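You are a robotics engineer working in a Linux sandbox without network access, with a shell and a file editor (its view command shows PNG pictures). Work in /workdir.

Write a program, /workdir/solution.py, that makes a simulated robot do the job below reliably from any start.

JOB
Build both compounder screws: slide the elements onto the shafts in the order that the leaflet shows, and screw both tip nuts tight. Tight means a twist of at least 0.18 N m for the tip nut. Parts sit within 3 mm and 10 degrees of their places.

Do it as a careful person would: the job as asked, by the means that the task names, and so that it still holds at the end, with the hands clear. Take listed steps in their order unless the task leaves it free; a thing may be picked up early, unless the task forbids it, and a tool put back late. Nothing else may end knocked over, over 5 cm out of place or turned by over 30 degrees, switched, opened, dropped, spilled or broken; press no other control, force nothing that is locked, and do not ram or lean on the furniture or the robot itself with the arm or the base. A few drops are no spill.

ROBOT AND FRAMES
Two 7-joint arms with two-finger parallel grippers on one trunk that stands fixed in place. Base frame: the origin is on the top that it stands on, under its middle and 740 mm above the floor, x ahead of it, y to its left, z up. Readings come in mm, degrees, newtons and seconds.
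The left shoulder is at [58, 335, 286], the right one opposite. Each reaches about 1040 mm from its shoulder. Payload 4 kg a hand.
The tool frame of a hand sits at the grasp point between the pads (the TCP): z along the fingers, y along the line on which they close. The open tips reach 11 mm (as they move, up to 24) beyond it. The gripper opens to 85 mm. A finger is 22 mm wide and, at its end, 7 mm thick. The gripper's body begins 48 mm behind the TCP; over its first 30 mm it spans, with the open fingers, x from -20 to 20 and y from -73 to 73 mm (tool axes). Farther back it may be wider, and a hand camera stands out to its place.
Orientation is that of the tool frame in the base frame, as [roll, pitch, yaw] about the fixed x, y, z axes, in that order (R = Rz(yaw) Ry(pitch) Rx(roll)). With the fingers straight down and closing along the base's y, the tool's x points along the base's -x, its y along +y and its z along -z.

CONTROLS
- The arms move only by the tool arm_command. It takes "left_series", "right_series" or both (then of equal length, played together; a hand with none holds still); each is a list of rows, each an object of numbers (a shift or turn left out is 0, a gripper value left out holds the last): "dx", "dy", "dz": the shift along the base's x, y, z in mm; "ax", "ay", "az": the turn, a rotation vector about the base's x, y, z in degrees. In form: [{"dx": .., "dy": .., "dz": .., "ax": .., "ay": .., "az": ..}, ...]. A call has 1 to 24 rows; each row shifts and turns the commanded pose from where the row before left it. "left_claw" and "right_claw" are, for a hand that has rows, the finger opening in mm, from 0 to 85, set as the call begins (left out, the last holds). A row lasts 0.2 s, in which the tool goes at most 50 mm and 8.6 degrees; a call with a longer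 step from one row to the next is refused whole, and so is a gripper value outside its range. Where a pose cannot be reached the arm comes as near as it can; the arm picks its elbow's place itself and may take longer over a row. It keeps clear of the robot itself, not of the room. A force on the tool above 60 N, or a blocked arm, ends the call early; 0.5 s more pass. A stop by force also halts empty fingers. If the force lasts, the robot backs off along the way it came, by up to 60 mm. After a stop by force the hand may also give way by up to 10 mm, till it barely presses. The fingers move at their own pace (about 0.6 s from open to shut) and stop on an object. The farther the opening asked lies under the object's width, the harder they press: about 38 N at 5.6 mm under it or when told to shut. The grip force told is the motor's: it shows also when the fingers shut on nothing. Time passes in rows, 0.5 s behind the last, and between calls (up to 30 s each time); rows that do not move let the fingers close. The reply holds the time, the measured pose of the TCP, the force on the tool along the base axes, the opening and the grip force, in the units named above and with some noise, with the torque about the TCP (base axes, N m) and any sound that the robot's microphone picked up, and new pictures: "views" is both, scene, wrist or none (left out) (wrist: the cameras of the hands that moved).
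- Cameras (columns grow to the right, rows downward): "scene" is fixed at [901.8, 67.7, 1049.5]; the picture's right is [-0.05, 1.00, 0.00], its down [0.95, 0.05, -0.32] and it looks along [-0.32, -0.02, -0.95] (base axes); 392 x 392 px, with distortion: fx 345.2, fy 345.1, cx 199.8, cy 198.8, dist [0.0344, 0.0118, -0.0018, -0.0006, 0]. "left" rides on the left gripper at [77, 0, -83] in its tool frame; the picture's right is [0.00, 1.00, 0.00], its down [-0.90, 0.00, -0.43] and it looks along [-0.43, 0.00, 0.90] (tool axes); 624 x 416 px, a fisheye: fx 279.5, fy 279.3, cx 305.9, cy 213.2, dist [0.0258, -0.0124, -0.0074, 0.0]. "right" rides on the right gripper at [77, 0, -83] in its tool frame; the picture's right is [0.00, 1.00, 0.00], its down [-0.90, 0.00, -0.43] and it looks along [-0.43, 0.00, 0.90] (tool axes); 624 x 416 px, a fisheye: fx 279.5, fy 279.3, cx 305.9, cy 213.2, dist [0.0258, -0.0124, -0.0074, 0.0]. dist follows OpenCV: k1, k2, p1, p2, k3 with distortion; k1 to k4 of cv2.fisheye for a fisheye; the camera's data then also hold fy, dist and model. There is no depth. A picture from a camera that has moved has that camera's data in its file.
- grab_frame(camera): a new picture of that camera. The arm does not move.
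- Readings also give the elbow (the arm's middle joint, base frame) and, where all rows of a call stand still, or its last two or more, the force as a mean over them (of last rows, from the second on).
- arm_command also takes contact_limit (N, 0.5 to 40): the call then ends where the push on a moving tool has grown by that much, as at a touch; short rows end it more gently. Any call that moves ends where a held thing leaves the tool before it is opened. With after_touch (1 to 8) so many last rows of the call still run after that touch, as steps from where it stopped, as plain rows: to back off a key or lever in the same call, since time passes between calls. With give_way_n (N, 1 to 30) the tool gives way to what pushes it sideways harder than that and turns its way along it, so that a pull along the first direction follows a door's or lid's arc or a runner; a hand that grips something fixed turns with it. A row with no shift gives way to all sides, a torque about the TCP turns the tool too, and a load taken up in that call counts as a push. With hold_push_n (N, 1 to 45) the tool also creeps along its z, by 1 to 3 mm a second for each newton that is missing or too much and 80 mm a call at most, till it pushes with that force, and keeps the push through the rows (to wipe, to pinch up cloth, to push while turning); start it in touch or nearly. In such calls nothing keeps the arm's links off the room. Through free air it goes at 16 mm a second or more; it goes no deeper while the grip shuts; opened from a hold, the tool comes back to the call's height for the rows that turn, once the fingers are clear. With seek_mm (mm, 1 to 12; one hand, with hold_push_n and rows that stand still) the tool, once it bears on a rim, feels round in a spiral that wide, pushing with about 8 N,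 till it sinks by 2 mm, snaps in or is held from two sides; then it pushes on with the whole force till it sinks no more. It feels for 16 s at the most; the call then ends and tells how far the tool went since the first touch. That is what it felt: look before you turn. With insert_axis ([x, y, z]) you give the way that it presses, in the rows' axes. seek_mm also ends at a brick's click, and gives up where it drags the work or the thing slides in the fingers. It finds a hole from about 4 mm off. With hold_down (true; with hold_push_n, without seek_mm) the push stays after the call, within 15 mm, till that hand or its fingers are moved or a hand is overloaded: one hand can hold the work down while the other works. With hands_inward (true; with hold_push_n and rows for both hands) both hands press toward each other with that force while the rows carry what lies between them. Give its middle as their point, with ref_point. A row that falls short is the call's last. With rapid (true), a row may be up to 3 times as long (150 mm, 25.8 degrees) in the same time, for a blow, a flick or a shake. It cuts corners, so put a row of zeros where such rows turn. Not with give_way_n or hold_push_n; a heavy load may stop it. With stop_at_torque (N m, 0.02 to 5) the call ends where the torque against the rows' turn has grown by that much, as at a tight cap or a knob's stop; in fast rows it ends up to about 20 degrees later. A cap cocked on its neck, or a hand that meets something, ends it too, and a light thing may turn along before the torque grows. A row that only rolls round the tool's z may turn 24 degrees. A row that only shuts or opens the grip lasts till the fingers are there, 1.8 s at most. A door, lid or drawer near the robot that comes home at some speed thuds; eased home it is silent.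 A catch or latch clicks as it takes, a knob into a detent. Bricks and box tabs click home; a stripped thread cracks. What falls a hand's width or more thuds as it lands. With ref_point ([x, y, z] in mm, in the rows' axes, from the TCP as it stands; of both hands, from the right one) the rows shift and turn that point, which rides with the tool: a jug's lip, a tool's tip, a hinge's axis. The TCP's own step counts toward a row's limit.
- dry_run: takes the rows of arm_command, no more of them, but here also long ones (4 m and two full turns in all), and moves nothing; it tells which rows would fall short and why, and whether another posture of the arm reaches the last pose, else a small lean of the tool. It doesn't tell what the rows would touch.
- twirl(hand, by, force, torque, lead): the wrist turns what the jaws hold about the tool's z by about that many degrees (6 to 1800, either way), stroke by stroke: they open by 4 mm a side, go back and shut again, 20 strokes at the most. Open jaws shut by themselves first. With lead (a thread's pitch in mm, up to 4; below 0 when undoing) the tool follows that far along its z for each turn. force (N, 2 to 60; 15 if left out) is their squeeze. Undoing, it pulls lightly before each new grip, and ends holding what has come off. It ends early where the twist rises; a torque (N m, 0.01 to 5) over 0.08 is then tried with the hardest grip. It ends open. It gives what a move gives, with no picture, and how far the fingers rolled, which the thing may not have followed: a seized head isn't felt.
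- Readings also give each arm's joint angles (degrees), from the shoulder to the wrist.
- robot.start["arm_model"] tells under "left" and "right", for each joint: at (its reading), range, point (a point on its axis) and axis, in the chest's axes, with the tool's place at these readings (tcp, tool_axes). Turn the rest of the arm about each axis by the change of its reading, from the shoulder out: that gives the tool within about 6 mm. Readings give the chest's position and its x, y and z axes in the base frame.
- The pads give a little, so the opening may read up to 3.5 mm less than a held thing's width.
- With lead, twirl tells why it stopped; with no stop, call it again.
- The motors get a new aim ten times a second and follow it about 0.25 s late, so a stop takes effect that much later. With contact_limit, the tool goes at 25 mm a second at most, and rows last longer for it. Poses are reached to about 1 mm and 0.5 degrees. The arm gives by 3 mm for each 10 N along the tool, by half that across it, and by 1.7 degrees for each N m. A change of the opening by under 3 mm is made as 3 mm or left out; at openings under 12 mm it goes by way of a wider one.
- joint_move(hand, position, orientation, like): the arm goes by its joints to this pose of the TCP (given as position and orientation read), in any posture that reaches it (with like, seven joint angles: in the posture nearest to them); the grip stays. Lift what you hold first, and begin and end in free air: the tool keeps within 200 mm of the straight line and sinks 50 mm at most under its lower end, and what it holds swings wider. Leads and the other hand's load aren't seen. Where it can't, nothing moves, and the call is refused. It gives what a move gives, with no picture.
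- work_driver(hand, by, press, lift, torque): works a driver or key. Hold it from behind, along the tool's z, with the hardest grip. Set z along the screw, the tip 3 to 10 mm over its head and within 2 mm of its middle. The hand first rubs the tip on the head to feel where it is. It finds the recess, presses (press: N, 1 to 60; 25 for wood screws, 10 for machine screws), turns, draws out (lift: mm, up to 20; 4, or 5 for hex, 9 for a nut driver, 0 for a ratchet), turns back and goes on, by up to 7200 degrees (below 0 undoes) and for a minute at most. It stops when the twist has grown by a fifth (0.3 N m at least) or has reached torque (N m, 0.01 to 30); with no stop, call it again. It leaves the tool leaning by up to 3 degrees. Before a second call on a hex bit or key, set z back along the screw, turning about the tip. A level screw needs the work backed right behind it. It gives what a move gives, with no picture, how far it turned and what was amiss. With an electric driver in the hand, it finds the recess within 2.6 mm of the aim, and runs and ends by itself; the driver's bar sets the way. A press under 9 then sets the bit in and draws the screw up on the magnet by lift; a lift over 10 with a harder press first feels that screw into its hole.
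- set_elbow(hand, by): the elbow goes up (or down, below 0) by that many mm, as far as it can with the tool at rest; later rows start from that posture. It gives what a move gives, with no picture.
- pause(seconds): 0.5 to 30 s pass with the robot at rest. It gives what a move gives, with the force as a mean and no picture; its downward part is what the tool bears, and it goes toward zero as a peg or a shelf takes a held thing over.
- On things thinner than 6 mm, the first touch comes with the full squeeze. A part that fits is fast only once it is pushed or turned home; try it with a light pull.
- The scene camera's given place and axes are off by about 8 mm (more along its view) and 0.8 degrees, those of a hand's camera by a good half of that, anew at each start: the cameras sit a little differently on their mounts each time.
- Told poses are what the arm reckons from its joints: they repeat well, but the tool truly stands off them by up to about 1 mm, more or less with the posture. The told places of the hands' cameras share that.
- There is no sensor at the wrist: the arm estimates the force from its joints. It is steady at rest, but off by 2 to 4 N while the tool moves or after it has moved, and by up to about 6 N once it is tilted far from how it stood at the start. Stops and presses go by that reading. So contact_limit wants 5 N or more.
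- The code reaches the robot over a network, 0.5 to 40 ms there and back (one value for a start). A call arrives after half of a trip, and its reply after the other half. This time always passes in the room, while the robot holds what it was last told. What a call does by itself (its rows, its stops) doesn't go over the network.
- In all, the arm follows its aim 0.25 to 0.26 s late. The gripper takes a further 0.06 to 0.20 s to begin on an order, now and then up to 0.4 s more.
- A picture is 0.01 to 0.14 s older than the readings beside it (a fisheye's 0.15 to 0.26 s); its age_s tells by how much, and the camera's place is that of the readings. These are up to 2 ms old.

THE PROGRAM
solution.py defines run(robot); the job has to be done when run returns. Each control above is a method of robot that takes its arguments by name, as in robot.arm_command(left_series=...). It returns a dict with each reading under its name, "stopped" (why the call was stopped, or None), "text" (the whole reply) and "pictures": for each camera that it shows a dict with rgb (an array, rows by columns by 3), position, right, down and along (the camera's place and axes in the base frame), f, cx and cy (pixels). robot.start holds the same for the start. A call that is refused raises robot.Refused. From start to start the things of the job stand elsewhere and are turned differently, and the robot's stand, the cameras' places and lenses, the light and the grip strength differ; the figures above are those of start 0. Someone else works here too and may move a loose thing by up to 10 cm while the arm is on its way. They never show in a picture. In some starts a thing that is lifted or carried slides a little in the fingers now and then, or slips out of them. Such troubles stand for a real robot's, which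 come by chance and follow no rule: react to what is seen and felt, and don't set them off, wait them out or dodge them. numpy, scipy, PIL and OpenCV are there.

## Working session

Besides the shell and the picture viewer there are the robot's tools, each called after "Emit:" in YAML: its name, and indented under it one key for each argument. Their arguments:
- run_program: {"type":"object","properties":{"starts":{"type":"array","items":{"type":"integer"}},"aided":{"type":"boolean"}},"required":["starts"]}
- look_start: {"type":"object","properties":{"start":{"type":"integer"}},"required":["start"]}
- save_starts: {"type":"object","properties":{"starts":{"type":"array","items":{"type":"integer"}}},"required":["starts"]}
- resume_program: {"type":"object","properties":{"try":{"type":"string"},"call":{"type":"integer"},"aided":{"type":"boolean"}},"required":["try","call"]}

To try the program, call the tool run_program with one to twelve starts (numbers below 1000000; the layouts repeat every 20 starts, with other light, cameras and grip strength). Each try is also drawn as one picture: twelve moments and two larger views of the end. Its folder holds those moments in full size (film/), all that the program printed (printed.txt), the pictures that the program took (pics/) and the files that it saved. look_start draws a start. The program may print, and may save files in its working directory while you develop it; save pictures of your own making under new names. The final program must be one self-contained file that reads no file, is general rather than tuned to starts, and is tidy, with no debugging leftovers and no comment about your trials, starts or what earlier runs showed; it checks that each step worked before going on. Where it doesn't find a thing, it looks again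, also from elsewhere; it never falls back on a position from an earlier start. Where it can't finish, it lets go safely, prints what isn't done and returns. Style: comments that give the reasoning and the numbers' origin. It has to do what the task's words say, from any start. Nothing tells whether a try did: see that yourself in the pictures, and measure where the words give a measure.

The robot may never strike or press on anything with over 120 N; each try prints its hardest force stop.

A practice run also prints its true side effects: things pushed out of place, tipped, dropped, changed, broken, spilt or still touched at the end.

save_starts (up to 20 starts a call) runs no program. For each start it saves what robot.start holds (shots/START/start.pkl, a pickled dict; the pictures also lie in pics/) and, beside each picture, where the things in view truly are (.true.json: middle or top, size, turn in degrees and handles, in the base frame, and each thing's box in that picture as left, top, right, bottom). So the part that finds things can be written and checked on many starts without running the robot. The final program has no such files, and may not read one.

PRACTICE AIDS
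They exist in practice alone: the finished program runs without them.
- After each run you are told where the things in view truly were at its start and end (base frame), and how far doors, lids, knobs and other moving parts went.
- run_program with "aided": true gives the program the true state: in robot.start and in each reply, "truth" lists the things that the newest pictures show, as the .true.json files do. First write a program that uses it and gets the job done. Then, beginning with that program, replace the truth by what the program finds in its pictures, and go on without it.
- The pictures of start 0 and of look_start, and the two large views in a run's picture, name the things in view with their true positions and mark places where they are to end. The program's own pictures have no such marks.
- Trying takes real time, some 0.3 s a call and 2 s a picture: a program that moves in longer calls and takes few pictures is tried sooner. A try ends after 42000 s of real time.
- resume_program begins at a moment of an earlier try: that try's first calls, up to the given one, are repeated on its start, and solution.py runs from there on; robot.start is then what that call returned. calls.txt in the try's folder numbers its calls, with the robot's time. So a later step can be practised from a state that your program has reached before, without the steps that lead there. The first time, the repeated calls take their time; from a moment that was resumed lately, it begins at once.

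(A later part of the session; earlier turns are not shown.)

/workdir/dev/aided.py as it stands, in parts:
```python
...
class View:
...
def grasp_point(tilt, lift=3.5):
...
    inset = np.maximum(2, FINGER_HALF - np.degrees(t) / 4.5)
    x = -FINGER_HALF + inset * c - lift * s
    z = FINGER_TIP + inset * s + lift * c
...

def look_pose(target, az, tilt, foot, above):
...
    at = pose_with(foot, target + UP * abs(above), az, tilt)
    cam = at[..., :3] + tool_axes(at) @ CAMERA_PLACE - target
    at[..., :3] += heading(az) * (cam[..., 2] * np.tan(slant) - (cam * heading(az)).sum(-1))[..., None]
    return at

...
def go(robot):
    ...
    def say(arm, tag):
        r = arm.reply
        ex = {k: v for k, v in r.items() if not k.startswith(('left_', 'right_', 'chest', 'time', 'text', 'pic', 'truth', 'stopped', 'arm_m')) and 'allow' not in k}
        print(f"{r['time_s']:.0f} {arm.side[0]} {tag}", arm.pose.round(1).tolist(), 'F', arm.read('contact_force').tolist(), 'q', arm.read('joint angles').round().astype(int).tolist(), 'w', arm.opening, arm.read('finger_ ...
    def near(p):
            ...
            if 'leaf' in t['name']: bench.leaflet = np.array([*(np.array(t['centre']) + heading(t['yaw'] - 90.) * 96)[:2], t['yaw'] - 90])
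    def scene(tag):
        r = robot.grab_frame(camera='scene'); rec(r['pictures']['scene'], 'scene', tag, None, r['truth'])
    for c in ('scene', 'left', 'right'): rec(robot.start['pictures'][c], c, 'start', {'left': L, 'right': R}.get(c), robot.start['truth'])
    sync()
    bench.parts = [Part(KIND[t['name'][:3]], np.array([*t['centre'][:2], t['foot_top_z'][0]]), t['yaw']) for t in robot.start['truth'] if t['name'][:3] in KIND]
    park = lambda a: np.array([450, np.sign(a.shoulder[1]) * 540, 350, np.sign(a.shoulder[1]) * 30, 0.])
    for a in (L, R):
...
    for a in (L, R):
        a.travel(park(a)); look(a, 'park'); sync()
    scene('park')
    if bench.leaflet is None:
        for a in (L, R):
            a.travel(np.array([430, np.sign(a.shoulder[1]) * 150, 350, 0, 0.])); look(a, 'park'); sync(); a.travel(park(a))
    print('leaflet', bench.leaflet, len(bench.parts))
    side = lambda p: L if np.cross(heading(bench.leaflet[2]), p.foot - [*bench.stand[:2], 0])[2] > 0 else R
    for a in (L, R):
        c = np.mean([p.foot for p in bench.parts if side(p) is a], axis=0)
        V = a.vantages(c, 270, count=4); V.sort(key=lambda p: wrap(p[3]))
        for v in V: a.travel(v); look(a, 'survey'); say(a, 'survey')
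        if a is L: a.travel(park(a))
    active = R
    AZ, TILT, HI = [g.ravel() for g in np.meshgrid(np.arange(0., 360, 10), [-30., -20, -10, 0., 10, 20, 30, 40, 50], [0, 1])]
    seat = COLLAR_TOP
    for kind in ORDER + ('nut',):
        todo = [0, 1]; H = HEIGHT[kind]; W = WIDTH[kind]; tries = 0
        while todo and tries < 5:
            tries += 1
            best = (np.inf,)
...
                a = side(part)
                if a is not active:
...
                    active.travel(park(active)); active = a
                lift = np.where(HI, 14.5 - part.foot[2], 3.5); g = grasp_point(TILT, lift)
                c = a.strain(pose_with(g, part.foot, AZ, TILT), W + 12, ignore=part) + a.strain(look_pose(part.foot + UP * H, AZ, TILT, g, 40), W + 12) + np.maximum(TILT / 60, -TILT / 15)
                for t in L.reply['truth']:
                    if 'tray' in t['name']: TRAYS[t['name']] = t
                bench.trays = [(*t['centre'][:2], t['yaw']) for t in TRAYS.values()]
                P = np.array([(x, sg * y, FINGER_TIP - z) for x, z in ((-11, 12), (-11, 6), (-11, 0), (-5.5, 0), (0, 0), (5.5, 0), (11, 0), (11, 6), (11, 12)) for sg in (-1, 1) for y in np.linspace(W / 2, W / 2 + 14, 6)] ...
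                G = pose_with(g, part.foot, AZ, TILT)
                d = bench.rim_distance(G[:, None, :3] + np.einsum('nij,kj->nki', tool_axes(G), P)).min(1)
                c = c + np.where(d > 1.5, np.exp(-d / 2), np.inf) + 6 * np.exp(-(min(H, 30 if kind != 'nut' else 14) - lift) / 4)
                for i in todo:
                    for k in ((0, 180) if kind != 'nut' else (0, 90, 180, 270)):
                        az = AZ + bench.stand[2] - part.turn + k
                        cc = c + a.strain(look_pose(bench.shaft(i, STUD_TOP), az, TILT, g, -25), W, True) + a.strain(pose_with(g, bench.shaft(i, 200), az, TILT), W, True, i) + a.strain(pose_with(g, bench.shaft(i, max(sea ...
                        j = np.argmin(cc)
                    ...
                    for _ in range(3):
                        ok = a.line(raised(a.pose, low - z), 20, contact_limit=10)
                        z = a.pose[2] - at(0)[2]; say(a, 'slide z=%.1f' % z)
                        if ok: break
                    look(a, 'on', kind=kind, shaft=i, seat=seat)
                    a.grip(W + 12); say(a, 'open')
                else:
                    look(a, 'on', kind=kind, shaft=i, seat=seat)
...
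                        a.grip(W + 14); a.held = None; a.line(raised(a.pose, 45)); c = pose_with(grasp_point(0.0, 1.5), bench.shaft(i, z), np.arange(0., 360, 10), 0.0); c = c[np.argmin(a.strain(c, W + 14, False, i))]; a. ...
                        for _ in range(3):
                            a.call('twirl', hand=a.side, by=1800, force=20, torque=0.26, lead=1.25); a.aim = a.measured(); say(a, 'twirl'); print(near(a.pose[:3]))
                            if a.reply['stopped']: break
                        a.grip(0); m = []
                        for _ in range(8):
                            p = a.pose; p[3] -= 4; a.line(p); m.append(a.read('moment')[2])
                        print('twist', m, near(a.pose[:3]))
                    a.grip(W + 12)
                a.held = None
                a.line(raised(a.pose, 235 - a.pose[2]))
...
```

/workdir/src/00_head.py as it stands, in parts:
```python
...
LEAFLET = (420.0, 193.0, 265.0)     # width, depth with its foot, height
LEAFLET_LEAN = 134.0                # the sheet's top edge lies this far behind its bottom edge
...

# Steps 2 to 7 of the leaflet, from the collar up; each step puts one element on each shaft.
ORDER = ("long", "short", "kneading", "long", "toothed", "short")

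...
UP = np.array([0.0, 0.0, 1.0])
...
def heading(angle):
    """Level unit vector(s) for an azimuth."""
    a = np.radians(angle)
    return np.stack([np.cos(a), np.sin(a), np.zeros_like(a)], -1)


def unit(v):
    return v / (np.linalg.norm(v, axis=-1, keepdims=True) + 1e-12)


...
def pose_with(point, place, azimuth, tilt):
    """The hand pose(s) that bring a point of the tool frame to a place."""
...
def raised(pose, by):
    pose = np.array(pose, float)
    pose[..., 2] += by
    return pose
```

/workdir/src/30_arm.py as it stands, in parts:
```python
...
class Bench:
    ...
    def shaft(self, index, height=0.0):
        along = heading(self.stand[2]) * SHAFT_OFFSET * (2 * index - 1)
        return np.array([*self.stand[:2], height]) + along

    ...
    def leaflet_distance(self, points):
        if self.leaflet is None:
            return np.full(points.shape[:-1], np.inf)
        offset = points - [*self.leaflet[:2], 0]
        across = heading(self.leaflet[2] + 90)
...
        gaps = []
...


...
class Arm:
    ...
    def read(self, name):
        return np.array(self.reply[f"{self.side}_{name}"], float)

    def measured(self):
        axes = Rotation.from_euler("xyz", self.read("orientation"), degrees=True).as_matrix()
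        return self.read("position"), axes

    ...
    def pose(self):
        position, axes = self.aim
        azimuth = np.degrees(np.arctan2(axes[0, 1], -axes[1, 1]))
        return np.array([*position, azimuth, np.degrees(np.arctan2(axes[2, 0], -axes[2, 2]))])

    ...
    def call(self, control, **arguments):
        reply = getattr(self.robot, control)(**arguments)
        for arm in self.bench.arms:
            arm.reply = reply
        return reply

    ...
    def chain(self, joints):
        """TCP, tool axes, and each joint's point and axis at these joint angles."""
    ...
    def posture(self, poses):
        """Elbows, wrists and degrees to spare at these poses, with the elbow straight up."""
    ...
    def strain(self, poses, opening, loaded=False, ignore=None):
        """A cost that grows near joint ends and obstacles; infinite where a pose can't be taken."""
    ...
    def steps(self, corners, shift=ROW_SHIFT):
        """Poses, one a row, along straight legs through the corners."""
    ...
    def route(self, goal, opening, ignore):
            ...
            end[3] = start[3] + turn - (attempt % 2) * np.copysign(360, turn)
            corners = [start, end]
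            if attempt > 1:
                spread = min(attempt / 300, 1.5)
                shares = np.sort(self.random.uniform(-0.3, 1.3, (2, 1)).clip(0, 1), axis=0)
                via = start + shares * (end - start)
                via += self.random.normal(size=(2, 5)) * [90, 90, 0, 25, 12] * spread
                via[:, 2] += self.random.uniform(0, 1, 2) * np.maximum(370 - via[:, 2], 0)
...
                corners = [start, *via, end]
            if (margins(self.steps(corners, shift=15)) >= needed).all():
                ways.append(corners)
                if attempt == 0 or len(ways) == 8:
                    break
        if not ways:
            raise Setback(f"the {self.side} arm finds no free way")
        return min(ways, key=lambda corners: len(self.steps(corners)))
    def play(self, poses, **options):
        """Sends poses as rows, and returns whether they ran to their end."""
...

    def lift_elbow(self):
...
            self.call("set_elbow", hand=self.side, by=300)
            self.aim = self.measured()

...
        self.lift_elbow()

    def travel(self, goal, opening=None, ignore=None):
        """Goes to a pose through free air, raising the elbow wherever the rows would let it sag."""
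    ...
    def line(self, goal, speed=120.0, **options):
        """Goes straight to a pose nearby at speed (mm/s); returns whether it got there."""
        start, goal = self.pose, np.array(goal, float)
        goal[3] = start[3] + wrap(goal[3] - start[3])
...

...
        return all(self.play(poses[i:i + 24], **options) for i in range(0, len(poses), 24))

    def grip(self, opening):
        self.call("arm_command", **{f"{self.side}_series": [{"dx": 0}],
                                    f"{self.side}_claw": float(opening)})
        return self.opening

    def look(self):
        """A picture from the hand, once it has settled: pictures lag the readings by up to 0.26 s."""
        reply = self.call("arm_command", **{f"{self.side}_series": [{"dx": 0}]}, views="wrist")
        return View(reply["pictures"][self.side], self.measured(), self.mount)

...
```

View /workdir/v/a.png

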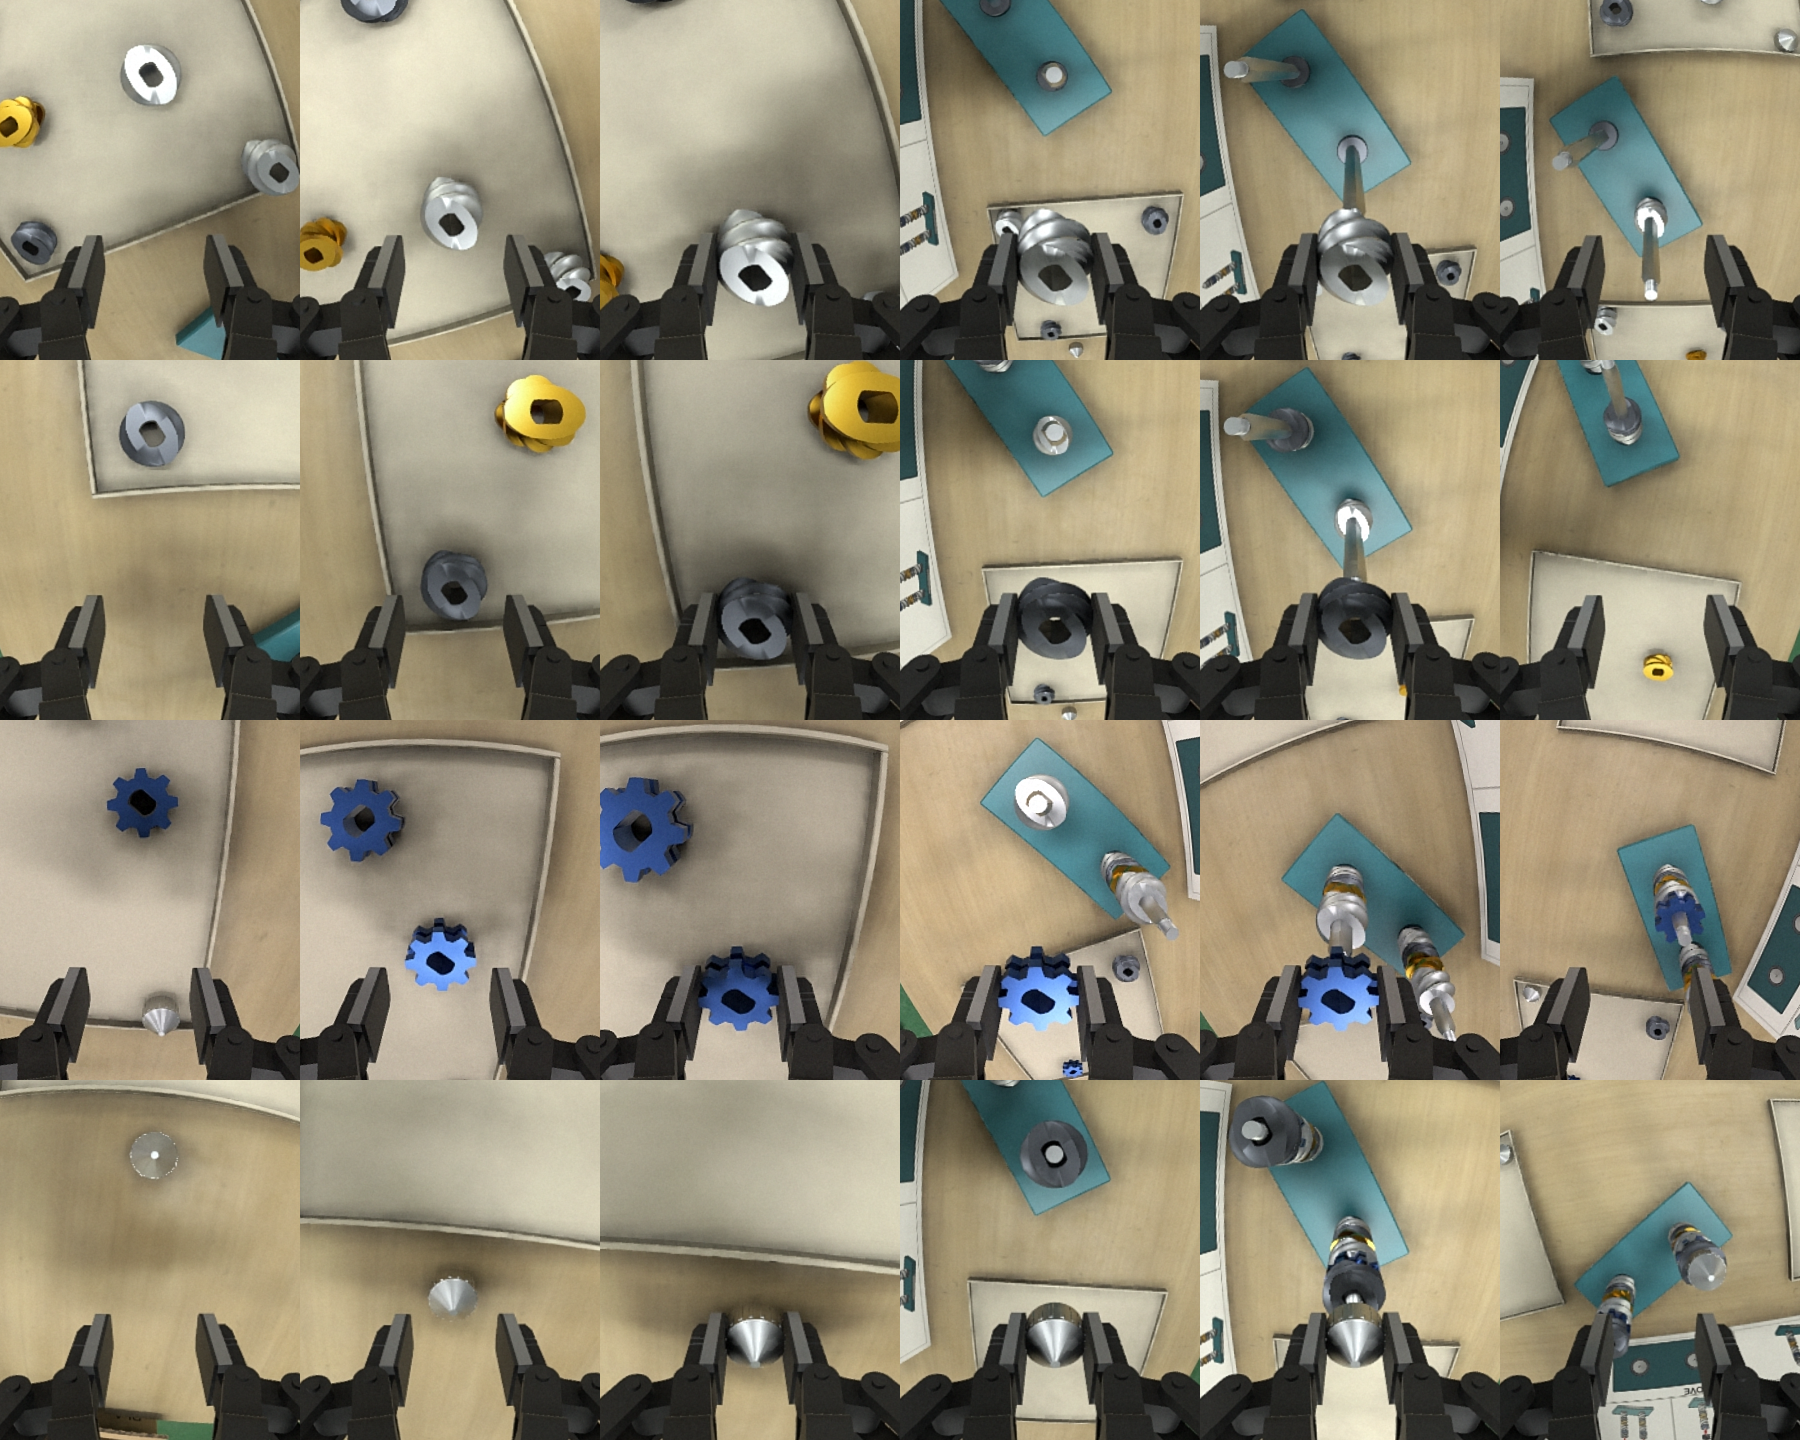

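```bash
cd /workdir && python - <<'EOF'
import re
s=open('src/30_arm.py').read()
s=s.replace('''    def lift_elbow(self):
        self.call("set_elbow", hand=self.side, by=300)
        self.aim = self.measured()
''','''    def lift_elbow(self):
        """Raises the elbow, unless that takes it over the shoulder, which winds up joints 1 and 3."""
        elbow, wrist, _ = self.posture(self.pose[None])
        outward = (elbow[0] - self.shoulder)[:2] @ unit((wrist[0] - self.shoulder)[:2])
        if outward * np.sign(self.read("joint angles")[1]) > 50:
            self.call("set_elbow", hand=self.side, by=300)
            self.aim = self.measured()

    def unwind(self):
        """From any start posture to one with the elbow up and joints 1, 3 and 7 far from their ends."""
        self.line(raised(self.pose, CLEAR_HEIGHT - self.pose[2]))
        joints, goal = self.read("joint angles"), self.pose
        outward = heading(np.copysign(25.0, self.shoulder[1]))
        # The raised upper arm leans forward for a far hand and back for a near one: as it does now.
        goal[:2] = (self.shoulder + outward * (450 if joints[1] > 0 else 220))[:2]
        goal[3] -= joints[6] * self.chain(joints)[3][6, 2]
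        self.follow(self.steps([self.pose, goal]))
        self.lift_elbow()
''')
s=s.replace('''        poses = self.steps([start, goal], shift=speed * 0.2)
        return all(self.play(poses[i:i + 24], **options) for i in range(0, len(poses), 24))
''','''        return self.follow(self.steps([start, goal], shift=speed * 0.2), **options)

    def follow(self, poses, **options):
        return all(self.play(poses[i:i + 24], **options) for i in range(0, len(poses), 24))
''')
s=s.replace('''        slope = UP * LEAFLET[2] - heading(self.leaflet[2]) * LEAFLET_LEAN
        u = np.clip(offset @ across, -LEAFLET[0] / 2, LEAFLET[0] / 2)
        v = np.clip(offset @ slope / (slope @ slope), 0, 1)
        # 8 mm stand for the error of the leaflet's place.
        return np.linalg.norm(offset - u[..., None] * across - v[..., None] * slope, axis=-1) - 8
''','''        offset = offset - np.clip(offset @ across, -LEAFLET[0] / 2, LEAFLET[0] / 2)[..., None] * across
        ridge = UP * LEAFLET[2] - heading(self.leaflet[2]) * LEAFLET_LEAN
        gaps = []
        for foot in (np.zeros(3), -heading(self.leaflet[2]) * LEAFLET[1]):    # the tent's two sheets
            slope = ridge - foot
            share = np.clip((offset - foot) @ slope / (slope @ slope), 0, 1)
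            gaps.append(np.linalg.norm(offset - foot - share[..., None] * slope, axis=-1))
        return np.minimum(*gaps) - 8        # 8 mm stand for the error of the leaflet's place
''')
s=s.replace("via[:, 4] = via[:, 4].clip(-20, 65)","via[:, 4] = via[:, 4].clip(-40, 65)")
open('src/30_arm.py','w').write(s)
h=open('src/00_head.py').read()
h=h.replace('''
# Steps 2 to 7''','''CLEAR_HEIGHT = 370.0                # a TCP this high keeps the hand well above all of the kit

# Steps 2 to 7''')
open('src/00_head.py','w').write(h)
a=open('dev/aided.py').read()
a=a.replace('''        a.line(raised(a.pose, 360 - a.pose[2]))
''','''        a.unwind(); say(a, 'unwound')
''')
a=a.replace("'w', arm.opening,","'q', arm.read('joint angles').round().astype(int).tolist(), 'w', arm.opening,")
a=a.replace('''                if a is not active:
                    if any(side(p) is active for p in bench.parts if p.kind == kind): continue
''','''                if a is not active:
                    if np.isfinite(best[0]): continue
''')
a=a.replace("for part in [p for p in bench.parts if p.kind == kind]:","for part in sorted([p for p in bench.parts if p.kind == kind], key=lambda p: side(p) is not active):")
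a=a.replace("[0., 10, 20, 30, 40, 50], [0, 1]","[-30., -20, -10, 0., 10, 20, 30, 40, 50], [0, 1]").replace("+ TILT / 60","+ np.maximum(TILT / 60, -TILT / 15)")
a=a.replace('''    t = np.radians(np.asarray(tilt, float)); c, s = np.cos(t), np.sin(t)''','''    t = np.radians(abs(np.asarray(tilt, float))); c, s = np.cos(t), np.sin(t)''')
a=a.replace("return np.stack([x, 0 * x, z], -1)","return np.stack([x * np.where(np.asarray(tilt) < 0, -1, 1), 0 * x, z], -1)")
a=a.replace("slant = np.radians(np.minimum(tilt, 25.0) if above > 0 else np.maximum(tilt - 15.0, 0))","slant = np.radians((np.clip(tilt, 0, 25.0) if above > 0 else np.maximum(tilt - 15.0, 0)) + np.maximum(-tilt, 0))")
a=a.replace("(5.5, 0), (11, 0))","(5.5, 0), (11, 0), (11, 6), (11, 12))")
a=a.replace("if tilt == 0 and len(todo) == 2:","if len(todo) == 2:\n                        a.grip(W + 14); a.held = None; a.line(raised(a.pose, 45)); c = pose_with(grasp_point(0.0, 1.5), bench.shaft(i, z), np.arange(0., 360, 10), 0.0); c = c[np.argmin(a.strain(c, W + 14, False, i))]; a.travel(raised(c, 45), ignore=i); a.line(c, 40); look(a, 'nut', shaft=i)")
a=a.replace("force=20, torque=0.28","force=20, torque=0.26")
open('dev/aided.py','w').write(a)
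EOF
cat src/00_head.py src/30_arm.py dev/aided.py > solution.py; python -c "import solution"
```

```text
(no output)
```

Emit:
run_program:
  starts: [141,162,183,204,228,249,270,291,313,334]
  aided: true

```text
start 141: the program ran to its end; ended at 666 s after 328 calls; force stops 0; side effects: none; picture: runs/012_start141/film.png
truly, at the start (base frame, mm): screw shaft stand middle [592.0, -17.0, 88.0], turned 142.0 degrees; long conveying element middle [193.0, -135.0, 19.0], turned 70.0 degrees; long conveying element middle [602.0, 138.0, 15.0], turned 105.0 degrees; short conveying element middle [323.0, -179.0, 13.0], turned -44.0 degrees; short conveying element middle [137.0, -83.0, 9.0], turned -64.0 degrees; kneading block middle [286.0, -126.0, 17.0], turned -61.0 degrees; kneading block middle [601.0, 376.0, 13.0], turned -120.0 degrees; long conveying element middle [296.0, -49.0, 19.0], turned -47.0 degrees; long conveying element middle [661.0, 336.0, 19.0], turned 45.0 degrees; toothed mixing element middle [763.0, 210.0, 12.0], turned 95.0 degrees; toothed mixing element middle [841.0, 298.0, 12.0], turned -61.0 degrees; short conveying element middle [569.0, 282.0, 13.0], turned -76.0 degrees; short conveying element middle [332.0, -93.0, 13.0], turned -132.0 degrees; tip nut middle [718.0, 319.0, 18.0], turned -36.0 degrees; tip nut middle [441.0, -198.0, 14.0], turned 28.0 degrees; compounder screw leaflet middle [317.0, 288.0, 133.0], turned 40.0 degrees
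truly, at the end (base frame, mm): screw shaft stand middle [592.0, -17.0, 88.0], turned 142.0 degrees; long conveying element middle [632.0, -48.0, 43.0], turned 146.0 degrees; long conveying element middle [632.0, -48.0, 98.0], turned -35.0 degrees; short conveying element middle [553.0, 13.0, 67.0], turned 143.0 degrees; short conveying element middle [632.0, -48.0, 138.0], turned 140.0 degrees; kneading block middle [553.0, 13.0, 89.0], turned 138.0 degrees; kneading block middle [632.0, -48.0, 71.0], turned 142.0 degrees; long conveying element middle [553.0, 13.0, 43.0], turned -41.0 degrees; long conveying element middle [553.0, 13.0, 116.0], turned -37.0 degrees; toothed mixing element middle [553.0, 13.0, 139.0], turned 141.0 degrees; toothed mixing element middle [632.0, -48.0, 121.0], turned -40.0 degrees; short conveying element middle [409.0, 102.0, 9.0], turned -173.0 degrees; short conveying element middle [331.0, -94.0, 13.0], turned -132.0 degrees; tip nut middle [632.0, -48.0, 186.0], turned -38.0 degrees; tip nut middle [553.0, 13.0, 178.0], turned -128.0 degrees; compounder screw leaflet middle [317.0, 288.0, 133.0], turned 40.0 degrees

start 162: the program ran to its end; ended at 657 s after 320 calls; force stops 0; side effects: none; picture: runs/012_start162/film.png
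truly, at the start (base frame, mm): screw shaft stand middle [424.0, 113.0, 88.0], turned 48.0 degrees; long conveying element middle [368.0, -63.0, 19.0], turned 51.0 degrees; long conveying element middle [645.0, 232.0, 19.0], turned 39.0 degrees; short conveying element middle [292.0, -69.0, 13.0], turned 132.0 degrees; short conveying element middle [425.0, -214.0, 9.0], turned 141.0 degrees; kneading block middle [385.0, -126.0, 17.0], turned -131.0 degrees; kneading block middle [711.0, 414.0, 17.0], turned 169.0 degrees; long conveying element middle [248.0, -179.0, 19.0], turned 141.0 degrees; long conveying element middle [774.0, 322.0, 19.0], turned -152.0 degrees; toothed mixing element middle [735.0, 187.0, 12.0], turned -89.0 degrees; toothed mixing element middle [783.0, 395.0, 12.0], turned -110.0 degrees; short conveying element middle [615.0, 148.0, 9.0], turned 76.0 degrees; short conveying element middle [201.0, -125.0, 13.0], turned -17.0 degrees; tip nut middle [689.0, 339.0, 18.0], turned 23.0 degrees; tip nut middle [283.0, -349.0, 14.0], turned -102.0 degrees; compounder screw leaflet middle [300.0, 309.0, 133.0], turned 52.0 degrees
truly, at the end (base frame, mm): screw shaft stand middle [424.0, 113.0, 88.0], turned 48.0 degrees; long conveying element middle [391.0, 76.0, 43.0], turned -132.0 degrees; long conveying element middle [457.0, 150.0, 91.0], turned 45.0 degrees; short conveying element middle [457.0, 150.0, 67.0], turned 45.0 degrees; short conveying element middle [391.0, 76.0, 67.0], turned -129.0 degrees; kneading block middle [391.0, 76.0, 89.0], turned 51.0 degrees; kneading block middle [670.0, 388.0, 17.0], turned 160.0 degrees; long conveying element middle [457.0, 150.0, 43.0], turned 51.0 degrees; long conveying element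 middle [391.0, 76.0, 116.0], turned -131.0 degrees; toothed mixing element middle [736.0, 187.0, 12.0], turned -93.0 degrees; toothed mixing element middle [784.0, 395.0, 16.0], turned -117.0 degrees; short conveying element middle [457.0, 150.0, 115.0], turned -129.0 degrees; short conveying element middle [200.0, -126.0, 13.0], turned -15.0 degrees; tip nut middle [457.0, 150.0, 186.0], turned -42.0 degrees; tip nut middle [391.0, 76.0, 178.0], turned 48.0 degrees; compounder screw leaflet middle [300.0, 309.0, 133.0], turned 52.0 degrees

start 183: the program ran to its end; ended at 659 s after 320 calls; force stops 0; side effects: none; picture: runs/012_start183/film.png
truly, at the start (base frame, mm): screw shaft stand middle [544.0, -59.0, 88.0], turned -24.0 degrees; long conveying element middle [289.0, -251.0, 19.0], turned -72.0 degrees; long conveying element middle [702.0, 258.0, 19.0], turned 59.0 degrees; short conveying element middle [202.0, -152.0, 13.0], turned -136.0 degrees; short conveying element middle [206.0, -18.0, 9.0], turned -75.0 degrees; kneading block middle [349.0, -122.0, 17.0], turned -48.0 degrees; kneading block middle [718.0, 392.0, 17.0], turned 45.0 degrees; long conveying element middle [324.0, -55.0, 19.0], turned -94.0 degrees; long conveying element middle [818.0, 288.0, 19.0], turned 121.0 degrees; toothed mixing element middle [779.0, 206.0, 12.0], turned -150.0 degrees; toothed mixing element middle [897.0, 320.0, 8.0], turned -76.0 degrees; short conveying element middle [566.0, 153.0, 9.0], turned 76.0 degrees; short conveying element middle [394.0, -190.0, 13.0], turned -111.0 degrees; tip nut middle [733.0, 152.0, 18.0], turned 149.0 degrees; tip nut middle [306.0, -333.0, 14.0], turned -45.0 degrees; compounder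 screw leaflet middle [345.0, 316.0, 133.0], turned 36.0 degrees
truly, at the end (base frame, mm): screw shaft stand middle [544.0, -59.0, 88.0], turned -24.0 degrees; long conveying element middle [590.0, -79.0, 43.0], turned 154.0 degrees; long conveying element middle [499.0, -39.0, 116.0], turned 155.0 degrees; short conveying element middle [590.0, -79.0, 140.0], turned -26.0 degrees; short conveying element middle [590.0, -79.0, 67.0], turned -22.0 degrees; kneading block middle [499.0, -39.0, 88.0], turned -25.0 degrees; kneading block middle [590.0, -79.0, 89.0], turned -20.0 degrees; long conveying element middle [499.0, -39.0, 43.0], turned -23.0 degrees; long conveying element middle [590.0, -79.0, 116.0], turned 158.0 degrees; toothed mixing element middle [499.0, -39.0, 139.0], turned 156.0 degrees; toothed mixing element middle [897.0, 320.0, 8.0], turned -76.0 degrees; short conveying element middle [499.0, -39.0, 156.0], turned 154.0 degrees; short conveying element middle [499.0, -39.0, 67.0], turned 157.0 degrees; tip nut middle [590.0, -79.0, 186.0], turned 64.0 degrees; tip nut middle [499.0, -39.0, 178.0], turned 146.0 degrees; compounder screw leaflet middle [345.0, 316.0, 133.0], turned 36.0 degrees

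start 204: the program ran to its end; ended at 715 s after 354 calls; force stops 0; side effects: none; picture: runs/012_start204/film.png
truly, at the start (base frame, mm): screw shaft stand middle [412.0, 89.0, 88.0], turned -143.0 degrees; long conveying element middle [379.0, -182.0, 19.0], turned -74.0 degrees; long conveying element middle [625.0, 302.0, 19.0], turned -139.0 degrees; short conveying element middle [267.0, -46.0, 13.0], turned -69.0 degrees; short conveying element middle [161.0, -141.0, 13.0], turned -17.0 degrees; kneading block middle [429.0, -133.0, 17.0], turned -47.0 degrees; kneading block middle [849.0, 326.0, 17.0], turned 59.0 degrees; long conveying element middle [308.0, -153.0, 19.0], turned 113.0 degrees; long conveying element middle [700.0, 331.0, 19.0], turned -125.0 degrees; toothed mixing element middle [640.0, 360.0, 12.0], turned 132.0 degrees; toothed mixing element middle [822.0, 184.0, 8.0], turned 164.0 degrees; short conveying element middle [595.0, 237.0, 13.0], turned 99.0 degrees; short conveying element middle [260.0, -197.0, 13.0], turned -56.0 degrees; tip nut middle [751.0, 158.0, 18.0], turned 106.0 degrees; tip nut middle [247.0, -335.0, 14.0], turned -64.0 degrees; compounder screw leaflet middle [323.0, 292.0, 133.0], turned 44.0 degrees
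truly, at the end (base frame, mm): screw shaft stand middle [412.0, 89.0, 88.0], turned -143.0 degrees; long conveying element middle [372.0, 59.0, 43.0], turned 34.0 degrees; long conveying element middle [452.0, 119.0, 91.0], turned -141.0 degrees; short conveying element middle [372.0, 59.0, 67.0], turned -142.0 degrees; short conveying element middle [296.0, -52.0, 13.0], turned -6.0 degrees; kneading block middle [372.0, 59.0, 88.0], turned 33.0 degrees; kneading block middle [485.0, 189.0, 17.0], turned 149.0 degrees; long conveying element middle [452.0, 119.0, 43.0], turned -144.0 degrees; long conveying element middle [372.0, 59.0, 116.0], turned -146.0 degrees; toothed mixing element middle [452.0, 119.0, 114.0], turned -143.0 degrees; toothed mixing element middle [372.0, 59.0, 139.0], turned -146.0 degrees; short conveying element middle [372.0, 59.0, 156.0], turned -148.0 degrees; short conveying element middle [452.0, 119.0, 67.0], turned -141.0 degrees; tip nut middle [451.0, 119.0, 186.0], turned 37.0 degrees; tip nut middle [372.0, 59.0, 178.0], turned -164.0 degrees; compounder screw leaflet middle [323.0, 292.0, 133.0], turned 44.0 degrees

start 228: the program ran to its end; ended at 699 s after 344 calls; force stops 0; side effects: none; picture: runs/012_start228/film.png
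truly, at the start (base frame, mm): screw shaft stand middle [463.0, 152.0, 88.0], turned -145.0 degrees; long conveying element middle [244.0, -88.0, 19.0], turned -25.0 degrees; long conveying element middle [683.0, 229.0, 19.0], turned 51.0 degrees; short conveying element middle [299.0, -20.0, 13.0], turned 85.0 degrees; short conveying element middle [194.0, -180.0, 13.0], turned -3.0 degrees; kneading block middle [298.0, -176.0, 17.0], turned 84.0 degrees; kneading block middle [858.0, 338.0, 17.0], turned 105.0 degrees; long conveying element middle [389.0, -80.0, 19.0], turned 94.0 degrees; long conveying element middle [704.0, 352.0, 19.0], turned 119.0 degrees; toothed mixing element middle [744.0, 292.0, 12.0], turned 128.0 degrees; toothed mixing element middle [775.0, 377.0, 12.0], turned 53.0 degrees; short conveying element middle [648.0, 313.0, 13.0], turned 152.0 degrees; short conveying element middle [341.0, -233.0, 13.0], turned 157.0 degrees; tip nut middle [746.0, 146.0, 18.0], turned -143.0 degrees; tip nut middle [254.0, -344.0, 14.0], turned 101.0 degrees; compounder screw leaflet middle [315.0, 295.0, 133.0], turned 47.0 degrees
truly, at the end (base frame, mm): screw shaft stand middle [463.0, 152.0, 88.0], turned -145.0 degrees; long conveying element middle [504.0, 180.0, 43.0], turned -149.0 degrees; long conveying element middle [504.0, 180.0, 116.0], turned 36.0 degrees; short conveying element middle [422.0, 124.0, 67.0], turned -143.0 degrees; short conveying element middle [422.0, 124.0, 156.0], turned -151.0 degrees; kneading block middle [422.0, 124.0, 88.0], turned -147.0 degrees; kneading block middle [504.0, 180.0, 89.0], turned 35.0 degrees; long conveying element middle [422.0, 124.0, 43.0], turned 36.0 degrees; long conveying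 element middle [422.0, 124.0, 116.0], turned -149.0 degrees; toothed mixing element middle [504.0, 180.0, 139.0], turned 33.0 degrees; toothed mixing element middle [422.0, 124.0, 139.0], turned 35.0 degrees; short conveying element middle [504.0, 180.0, 156.0], turned 35.0 degrees; short conveying element middle [504.0, 180.0, 67.0], turned 37.0 degrees; tip nut middle [504.0, 180.0, 186.0], turned -143.0 degrees; tip nut middle [422.0, 124.0, 178.0], turned -154.0 degrees; compounder screw leaflet middle [315.0, 295.0, 133.0], turned 47.0 degrees

start 249: the program ran to its end; ended at 722 s after 354 calls; force stops 0; side effects: none; picture: runs/012_start249/film.png
truly, at the start (base frame, mm): screw shaft stand middle [430.0, 102.0, 88.0], turned 48.0 degrees; long conveying element middle [171.0, -107.0, 19.0], turned -84.0 degrees; long conveying element middle [585.0, 146.0, 15.0], turned -29.0 degrees; short conveying element middle [281.0, -254.0, 13.0], turned 161.0 degrees; short conveying element middle [127.0, -153.0, 13.0], turned 158.0 degrees; kneading block middle [287.0, -34.0, 17.0], turned -130.0 degrees; kneading block middle [758.0, 522.0, 13.0], turned -23.0 degrees; long conveying element middle [286.0, -131.0, 19.0], turned 27.0 degrees; long conveying element middle [767.0, 216.0, 19.0], turned 1.0 degrees; toothed mixing element middle [751.0, 304.0, 12.0], turned 172.0 degrees; toothed mixing element middle [817.0, 334.0, 12.0], turned 29.0 degrees; short conveying element middle [697.0, 189.0, 13.0], turned 172.0 degrees; short conveying element middle [401.0, -128.0, 13.0], turned 39.0 degrees; tip nut middle [694.0, 366.0, 18.0], turned -51.0 degrees; tip nut middle [297.0, -334.0, 14.0], turned -127.0 degrees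; compounder screw leaflet middle [332.0, 306.0, 133.0], turned 56.0 degrees
truly, at the end (base frame, mm): screw shaft stand middle [430.0, 102.0, 88.0], turned 48.0 degrees; long conveying element middle [464.0, 139.0, 43.0], turned 49.0 degrees; long conveying element middle [397.0, 65.0, 116.0], turned 45.0 degrees; short conveying element middle [464.0, 139.0, 67.0], turned 49.0 degrees; short conveying element middle [397.0, 65.0, 156.0], turned 47.0 degrees; kneading block middle [397.0, 65.0, 88.0], turned 49.0 degrees; kneading block middle [463.0, 139.0, 89.0], turned -130.0 degrees; long conveying element middle [397.0, 65.0, 43.0], turned -129.0 degrees; long conveying element middle [463.0, 139.0, 116.0], turned -133.0 degrees; toothed mixing element middle [464.0, 139.0, 139.0], turned 45.0 degrees; toothed mixing element middle [397.0, 65.0, 139.0], turned 46.0 degrees; short conveying element middle [464.0, 139.0, 156.0], turned 47.0 degrees; short conveying element middle [397.0, 65.0, 67.0], turned -135.0 degrees; tip nut middle [463.0, 139.0, 186.0], turned 138.0 degrees; tip nut middle [397.0, 65.0, 178.0], turned 124.0 degrees; compounder screw leaflet middle [332.0, 306.0, 133.0], turned 56.0 degrees

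start 270: the program crashed; ended at 615 s after 303 calls; force stops 0; side effects: none; picture: runs/012_start270/film.png
truly, at the start (base frame, mm): screw shaft stand middle [419.0, 110.0, 88.0], turned 51.0 degrees; long conveying element middle [305.0, -162.0, 19.0], turned 127.0 degrees; long conveying element middle [611.0, 305.0, 19.0], turned -122.0 degrees; short conveying element middle [364.0, -207.0, 13.0], turned 7.0 degrees; short conveying element middle [310.0, -327.0, 9.0], turned 70.0 degrees; kneading block middle [332.0, -78.0, 17.0], turned -97.0 degrees; kneading block middle [652.0, 431.0, 13.0], turned -125.0 degrees; long conveying element middle [264.0, -34.0, 19.0], turned -75.0 degrees; long conveying element middle [694.0, 365.0, 19.0], turned 26.0 degrees; toothed mixing element middle [776.0, 209.0, 12.0], turned -169.0 degrees; toothed mixing element middle [911.0, 269.0, 8.0], turned 147.0 degrees; short conveying element middle [679.0, 280.0, 13.0], turned 139.0 degrees; short conveying element middle [379.0, -124.0, 13.0], turned 60.0 degrees; tip nut middle [742.0, 323.0, 18.0], turned 104.0 degrees; tip nut middle [470.0, -172.0, 14.0], turned -91.0 degrees; first element tray middle [268.0, -150.0, 6.0], turned 42.0 degrees
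truly, at the end (base frame, mm): screw shaft stand middle [419.0, 110.0, 88.0], turned 51.0 degrees; long conveying element middle [451.0, 149.0, 43.0], turned 51.0 degrees; long conveying element middle [388.0, 72.0, 116.0], turned -129.0 degrees; short conveying element middle [388.0, 71.0, 67.0], turned -129.0 degrees; short conveying element middle [307.0, -334.0, 9.0], turned 65.0 degrees; kneading block middle [420.0, -5.0, 17.0], turned -64.0 degrees; kneading block middle [388.0, 72.0, 89.0], turned -132.0 degrees; long conveying element middle [388.0, 71.0, 43.0], turned 48.0 degrees; long conveying element middle [451.0, 149.0, 91.0], turned 53.0 degrees; toothed mixing element middle [618.0, 205.0, 17.0], turned 135.0 degrees; toothed mixing element middle [911.0, 269.0, 8.0], turned 147.0 degrees; short conveying element middle [451.0, 149.0, 115.0], turned 48.0 degrees; short conveying element middle [451.0, 149.0, 67.0], turned -129.0 degrees; tip nut middle [742.0, 323.0, 18.0], turned 104.0 degrees; tip nut middle [388.0, 71.0, 178.0], turned 138.0 degrees; compounder screw leaflet middle [260.0, 228.0, 133.0], turned 44.0 degrees
                                                                                                                                                                                                                                                                                                                                                                                                                                                                                                                                                                                                                                                                                                                                                                                                                                                                                                                                                                                                                                                                                                                                                                                                                                                                                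                                                                                                                                                                                                                                                                                                                                                                                                                                                                                                                                                                                                                                     
Traceback (most recent call last):
  File "solution.py", line 483, in run
    try: go(robot)
         ~~^^^^^^^
  File "solution.py", line 538, in go
    active.travel(park(active)); active = a
    ~~~~~~~~~~~~~^^^^^^^^^^^^^^
  File "solution.py", line 403, in travel
    raise Setback(f"the {self.side} arm did not get there: {self.reply['stopped'] or 'out of reach'}")
<run_path>.Setback: the right arm did not get there: out of reach

start 291: the program ran to its end; ended at 653 s after 328 calls; force stops 0; side effects: none; picture: runs/012_start291/film.png
truly, at the start (base frame, mm): screw shaft stand middle [412.0, 103.0, 88.0], turned 63.0 degrees; long conveying element middle [236.0, -41.0, 19.0], turned 162.0 degrees; long conveying element middle [635.0, 277.0, 19.0], turned -142.0 degrees; short conveying element middle [397.0, -118.0, 13.0], turned 24.0 degrees; short conveying element middle [159.0, -184.0, 13.0], turned 130.0 degrees; kneading block middle [211.0, -100.0, 17.0], turned 119.0 degrees; kneading block middle [663.0, 436.0, 13.0], turned -140.0 degrees; long conveying element middle [345.0, -61.0, 19.0], turned -106.0 degrees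; long conveying element middle [726.0, 370.0, 19.0], turned 0.0 degrees; toothed mixing element middle [794.0, 233.0, 12.0], turned 61.0 degrees; toothed mixing element middle [821.0, 344.0, 12.0], turned -80.0 degrees; short conveying element middle [607.0, 111.0, 9.0], turned 58.0 degrees; short conveying element middle [286.0, -115.0, 13.0], turned 177.0 degrees; tip nut middle [724.0, 122.0, 18.0], turned 73.0 degrees; tip nut middle [272.0, -356.0, 14.0], turned -162.0 degrees; compounder screw leaflet middle [343.0, 332.0, 133.0], turned 41.0 degrees
truly, at the end (base frame, mm): screw shaft stand middle [412.0, 103.0, 88.0], turned 63.0 degrees; long conveying element middle [435.0, 148.0, 43.0], turned -114.0 degrees; long conveying element middle [435.0, 148.0, 116.0], turned -117.0 degrees; short conveying element middle [389.0, 59.0, 37.0], turned 63.0 degrees; short conveying element middle [435.0, 148.0, 140.0], turned -115.0 degrees; kneading block middle [389.0, 59.0, 59.0], turned 62.0 degrees; kneading block middle [435.0, 148.0, 89.0], turned 64.0 degrees; long conveying element middle [345.0, -62.0, 19.0], turned -107.0 degrees; long conveying element middle [389.0, 59.0, 86.0], turned 60.0 degrees; toothed mixing element middle [390.0, 59.0, 109.0], turned 61.0 degrees; toothed mixing element middle [819.0, 342.0, 12.0], turned -81.0 degrees; short conveying element middle [389.0, 59.0, 126.0], turned -114.0 degrees; short conveying element middle [435.0, 148.0, 67.0], turned 63.0 degrees; tip nut middle [435.0, 148.0, 186.0], turned -27.0 degrees; tip nut middle [389.0, 59.0, 178.0], turned 153.0 degrees; compounder screw leaflet middle [343.0, 332.0, 133.0], turned 41.0 degrees

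start 313: the program ran to its end; ended at 712 s after 352 calls; force stops 0; side effects: none; picture: runs/012_start313/film.png
truly, at the start (base frame, mm): screw shaft stand middle [432.0, -28.0, 88.0], turned 103.0 degrees; long conveying element middle [500.0, -213.0, 19.0], turned -134.0 degrees; long conveying element middle [536.0, 105.0, 15.0], turned -107.0 degrees; short conveying element middle [419.0, -220.0, 13.0], turned 18.0 degrees; short conveying element middle [654.0, -328.0, 9.0], turned -40.0 degrees; kneading block middle [491.0, -291.0, 17.0], turned 14.0 degrees; kneading block middle [501.0, 405.0, 17.0], turned 60.0 degrees; long conveying element middle [438.0, -374.0, 19.0], turned 140.0 degrees; long conveying element middle [548.0, 302.0, 19.0], turned -153.0 degrees; toothed mixing element middle [441.0, 378.0, 12.0], turned 60.0 degrees; toothed mixing element middle [571.0, 408.0, 12.0], turned -28.0 degrees; short conveying element middle [465.0, 141.0, 9.0], turned 23.0 degrees; short conveying element middle [567.0, -251.0, 13.0], turned 161.0 degrees; tip nut middle [605.0, 327.0, 18.0], turned 180.0 degrees; tip nut middle [558.0, -409.0, 18.0], turned 147.0 degrees; second element tray middle [505.0, 305.0, 6.0], turned 90.0 degrees
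truly, at the end (base frame, mm): screw shaft stand middle [432.0, -28.0, 88.0], turned 103.0 degrees; long conveying element middle [420.0, 20.0, 43.0], turned 102.0 degrees; long conveying element middle [443.0, -77.0, 86.0], turned -78.0 degrees; short conveying element middle [443.0, -77.0, 126.0], turned -76.0 degrees; short conveying element middle [453.0, -215.0, 13.0], turned -6.0 degrees; kneading block middle [420.0, 20.0, 71.0], turned 100.0 degrees; kneading block middle [443.0, -77.0, 59.0], turned 100.0 degrees; long conveying element middle [431.0, -302.0, 19.0], turned 113.0 degrees; long conveying element middle [420.0, 20.0, 98.0], turned -78.0 degrees; toothed mixing element middle [443.0, -77.0, 109.0], turned -80.0 degrees; toothed mixing element middle [420.0, 20.0, 121.0], turned -79.0 degrees; short conveying element middle [420.0, 20.0, 138.0], turned 104.0 degrees; short conveying element middle [443.0, -77.0, 37.0], turned 105.0 degrees; tip nut middle [443.0, -77.0, 186.0], turned -79.0 degrees; tip nut middle [420.0, 20.0, 178.0], turned 16.0 degrees; near end flap middle [450.0, -735.0, 1.0], turned to 150.0 degrees (shut 0.0, open 170.0)
truly, parts that move: near end flap turns from 0 (shut) to 170 (open) degrees: 150 at the start, 150 to 150 on the way, 150 at the end

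start 334: the program crashed; ended at 687 s after 350 calls; force stops 0; side effects: none; picture: runs/012_start334/film.png
truly, at the start (base frame, mm): screw shaft stand middle [407.0, 111.0, 88.0], turned 45.0 degrees; long conveying element middle [291.0, -7.0, 19.0], turned -111.0 degrees; long conveying element middle [624.0, 99.0, 15.0], turned -58.0 degrees; short conveying element middle [289.0, -173.0, 13.0], turned 28.0 degrees; short conveying element middle [273.0, -354.0, 9.0], turned -7.0 degrees; kneading block middle [208.0, -113.0, 17.0], turned -155.0 degrees; kneading block middle [718.0, 438.0, 17.0], turned -103.0 degrees; long conveying element middle [311.0, -81.0, 19.0], turned 68.0 degrees; long conveying element middle [742.0, 335.0, 19.0], turned 48.0 degrees; toothed mixing element middle [800.0, 234.0, 12.0], turned 150.0 degrees; toothed mixing element middle [892.0, 327.0, 8.0], turned 45.0 degrees; short conveying element middle [632.0, 344.0, 13.0], turned -99.0 degrees; short conveying element middle [389.0, -113.0, 13.0], turned -69.0 degrees; tip nut middle [683.0, 311.0, 18.0], turned 171.0 degrees; tip nut middle [279.0, -258.0, 18.0], turned 45.0 degrees; compounder screw leaflet middle [322.0, 325.0, 133.0], turned 52.0 degrees
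truly, at the end (base frame, mm): screw shaft stand middle [407.0, 111.0, 88.0], turned 45.0 degrees; long conveying element middle [372.0, 75.0, 43.0], turned -133.0 degrees; long conveying element middle [442.0, 146.0, 116.0], turned -132.0 degrees; short conveying element middle [442.0, 146.0, 67.0], turned -132.0 degrees; short conveying element middle [372.0, 75.0, 156.0], turned -138.0 degrees; kneading block middle [372.0, 75.0, 88.0], turned 43.0 degrees; kneading block middle [442.0, 146.0, 89.0], turned -133.0 degrees; long conveying element middle [442.0, 146.0, 43.0], turned -133.0 degrees; long conveying element middle [372.0, 75.0, 116.0], turned 42.0 degrees; toothed mixing element middle [442.0, 146.0, 139.0], turned 45.0 degrees; toothed mixing element middle [372.0, 75.0, 139.0], turned 46.0 degrees; short conveying element middle [442.0, 146.0, 156.0], turned -136.0 degrees; short conveying element middle [372.0, 75.0, 67.0], turned -134.0 degrees; tip nut middle [683.0, 311.0, 18.0], turned 171.0 degrees; tip nut middle [372.0, 75.0, 178.0], turned -147.0 degrees; compounder screw leaflet middle [322.0, 325.0, 133.0], turned 52.0 degrees
                                                                                                                                                                                                                                                                                                                                                                                                                                                                                                                                                                                                                                                                                                                                                                                                                                                                                                                                                                                                                                                                                                                                                                                                                                                                      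                                                                                                                                                                                                                                                                                                                                                                                                                                                                                                                                                                                                                                               
Traceback (most recent call last):
  File "solution.py", line 483, in run
    try: go(robot)
         ~~^^^^^^^
  File "solution.py", line 538, in go
    active.travel(park(active)); active = a
    ~~~~~~~~~~~~~^^^^^^^^^^^^^^
  File "solution.py", line 403, in travel
    raise Setback(f"the {self.side} arm did not get there: {self.reply['stopped'] or 'out of reach'}")
<run_path>.Setback: the right arm did not get there: out of reach
```

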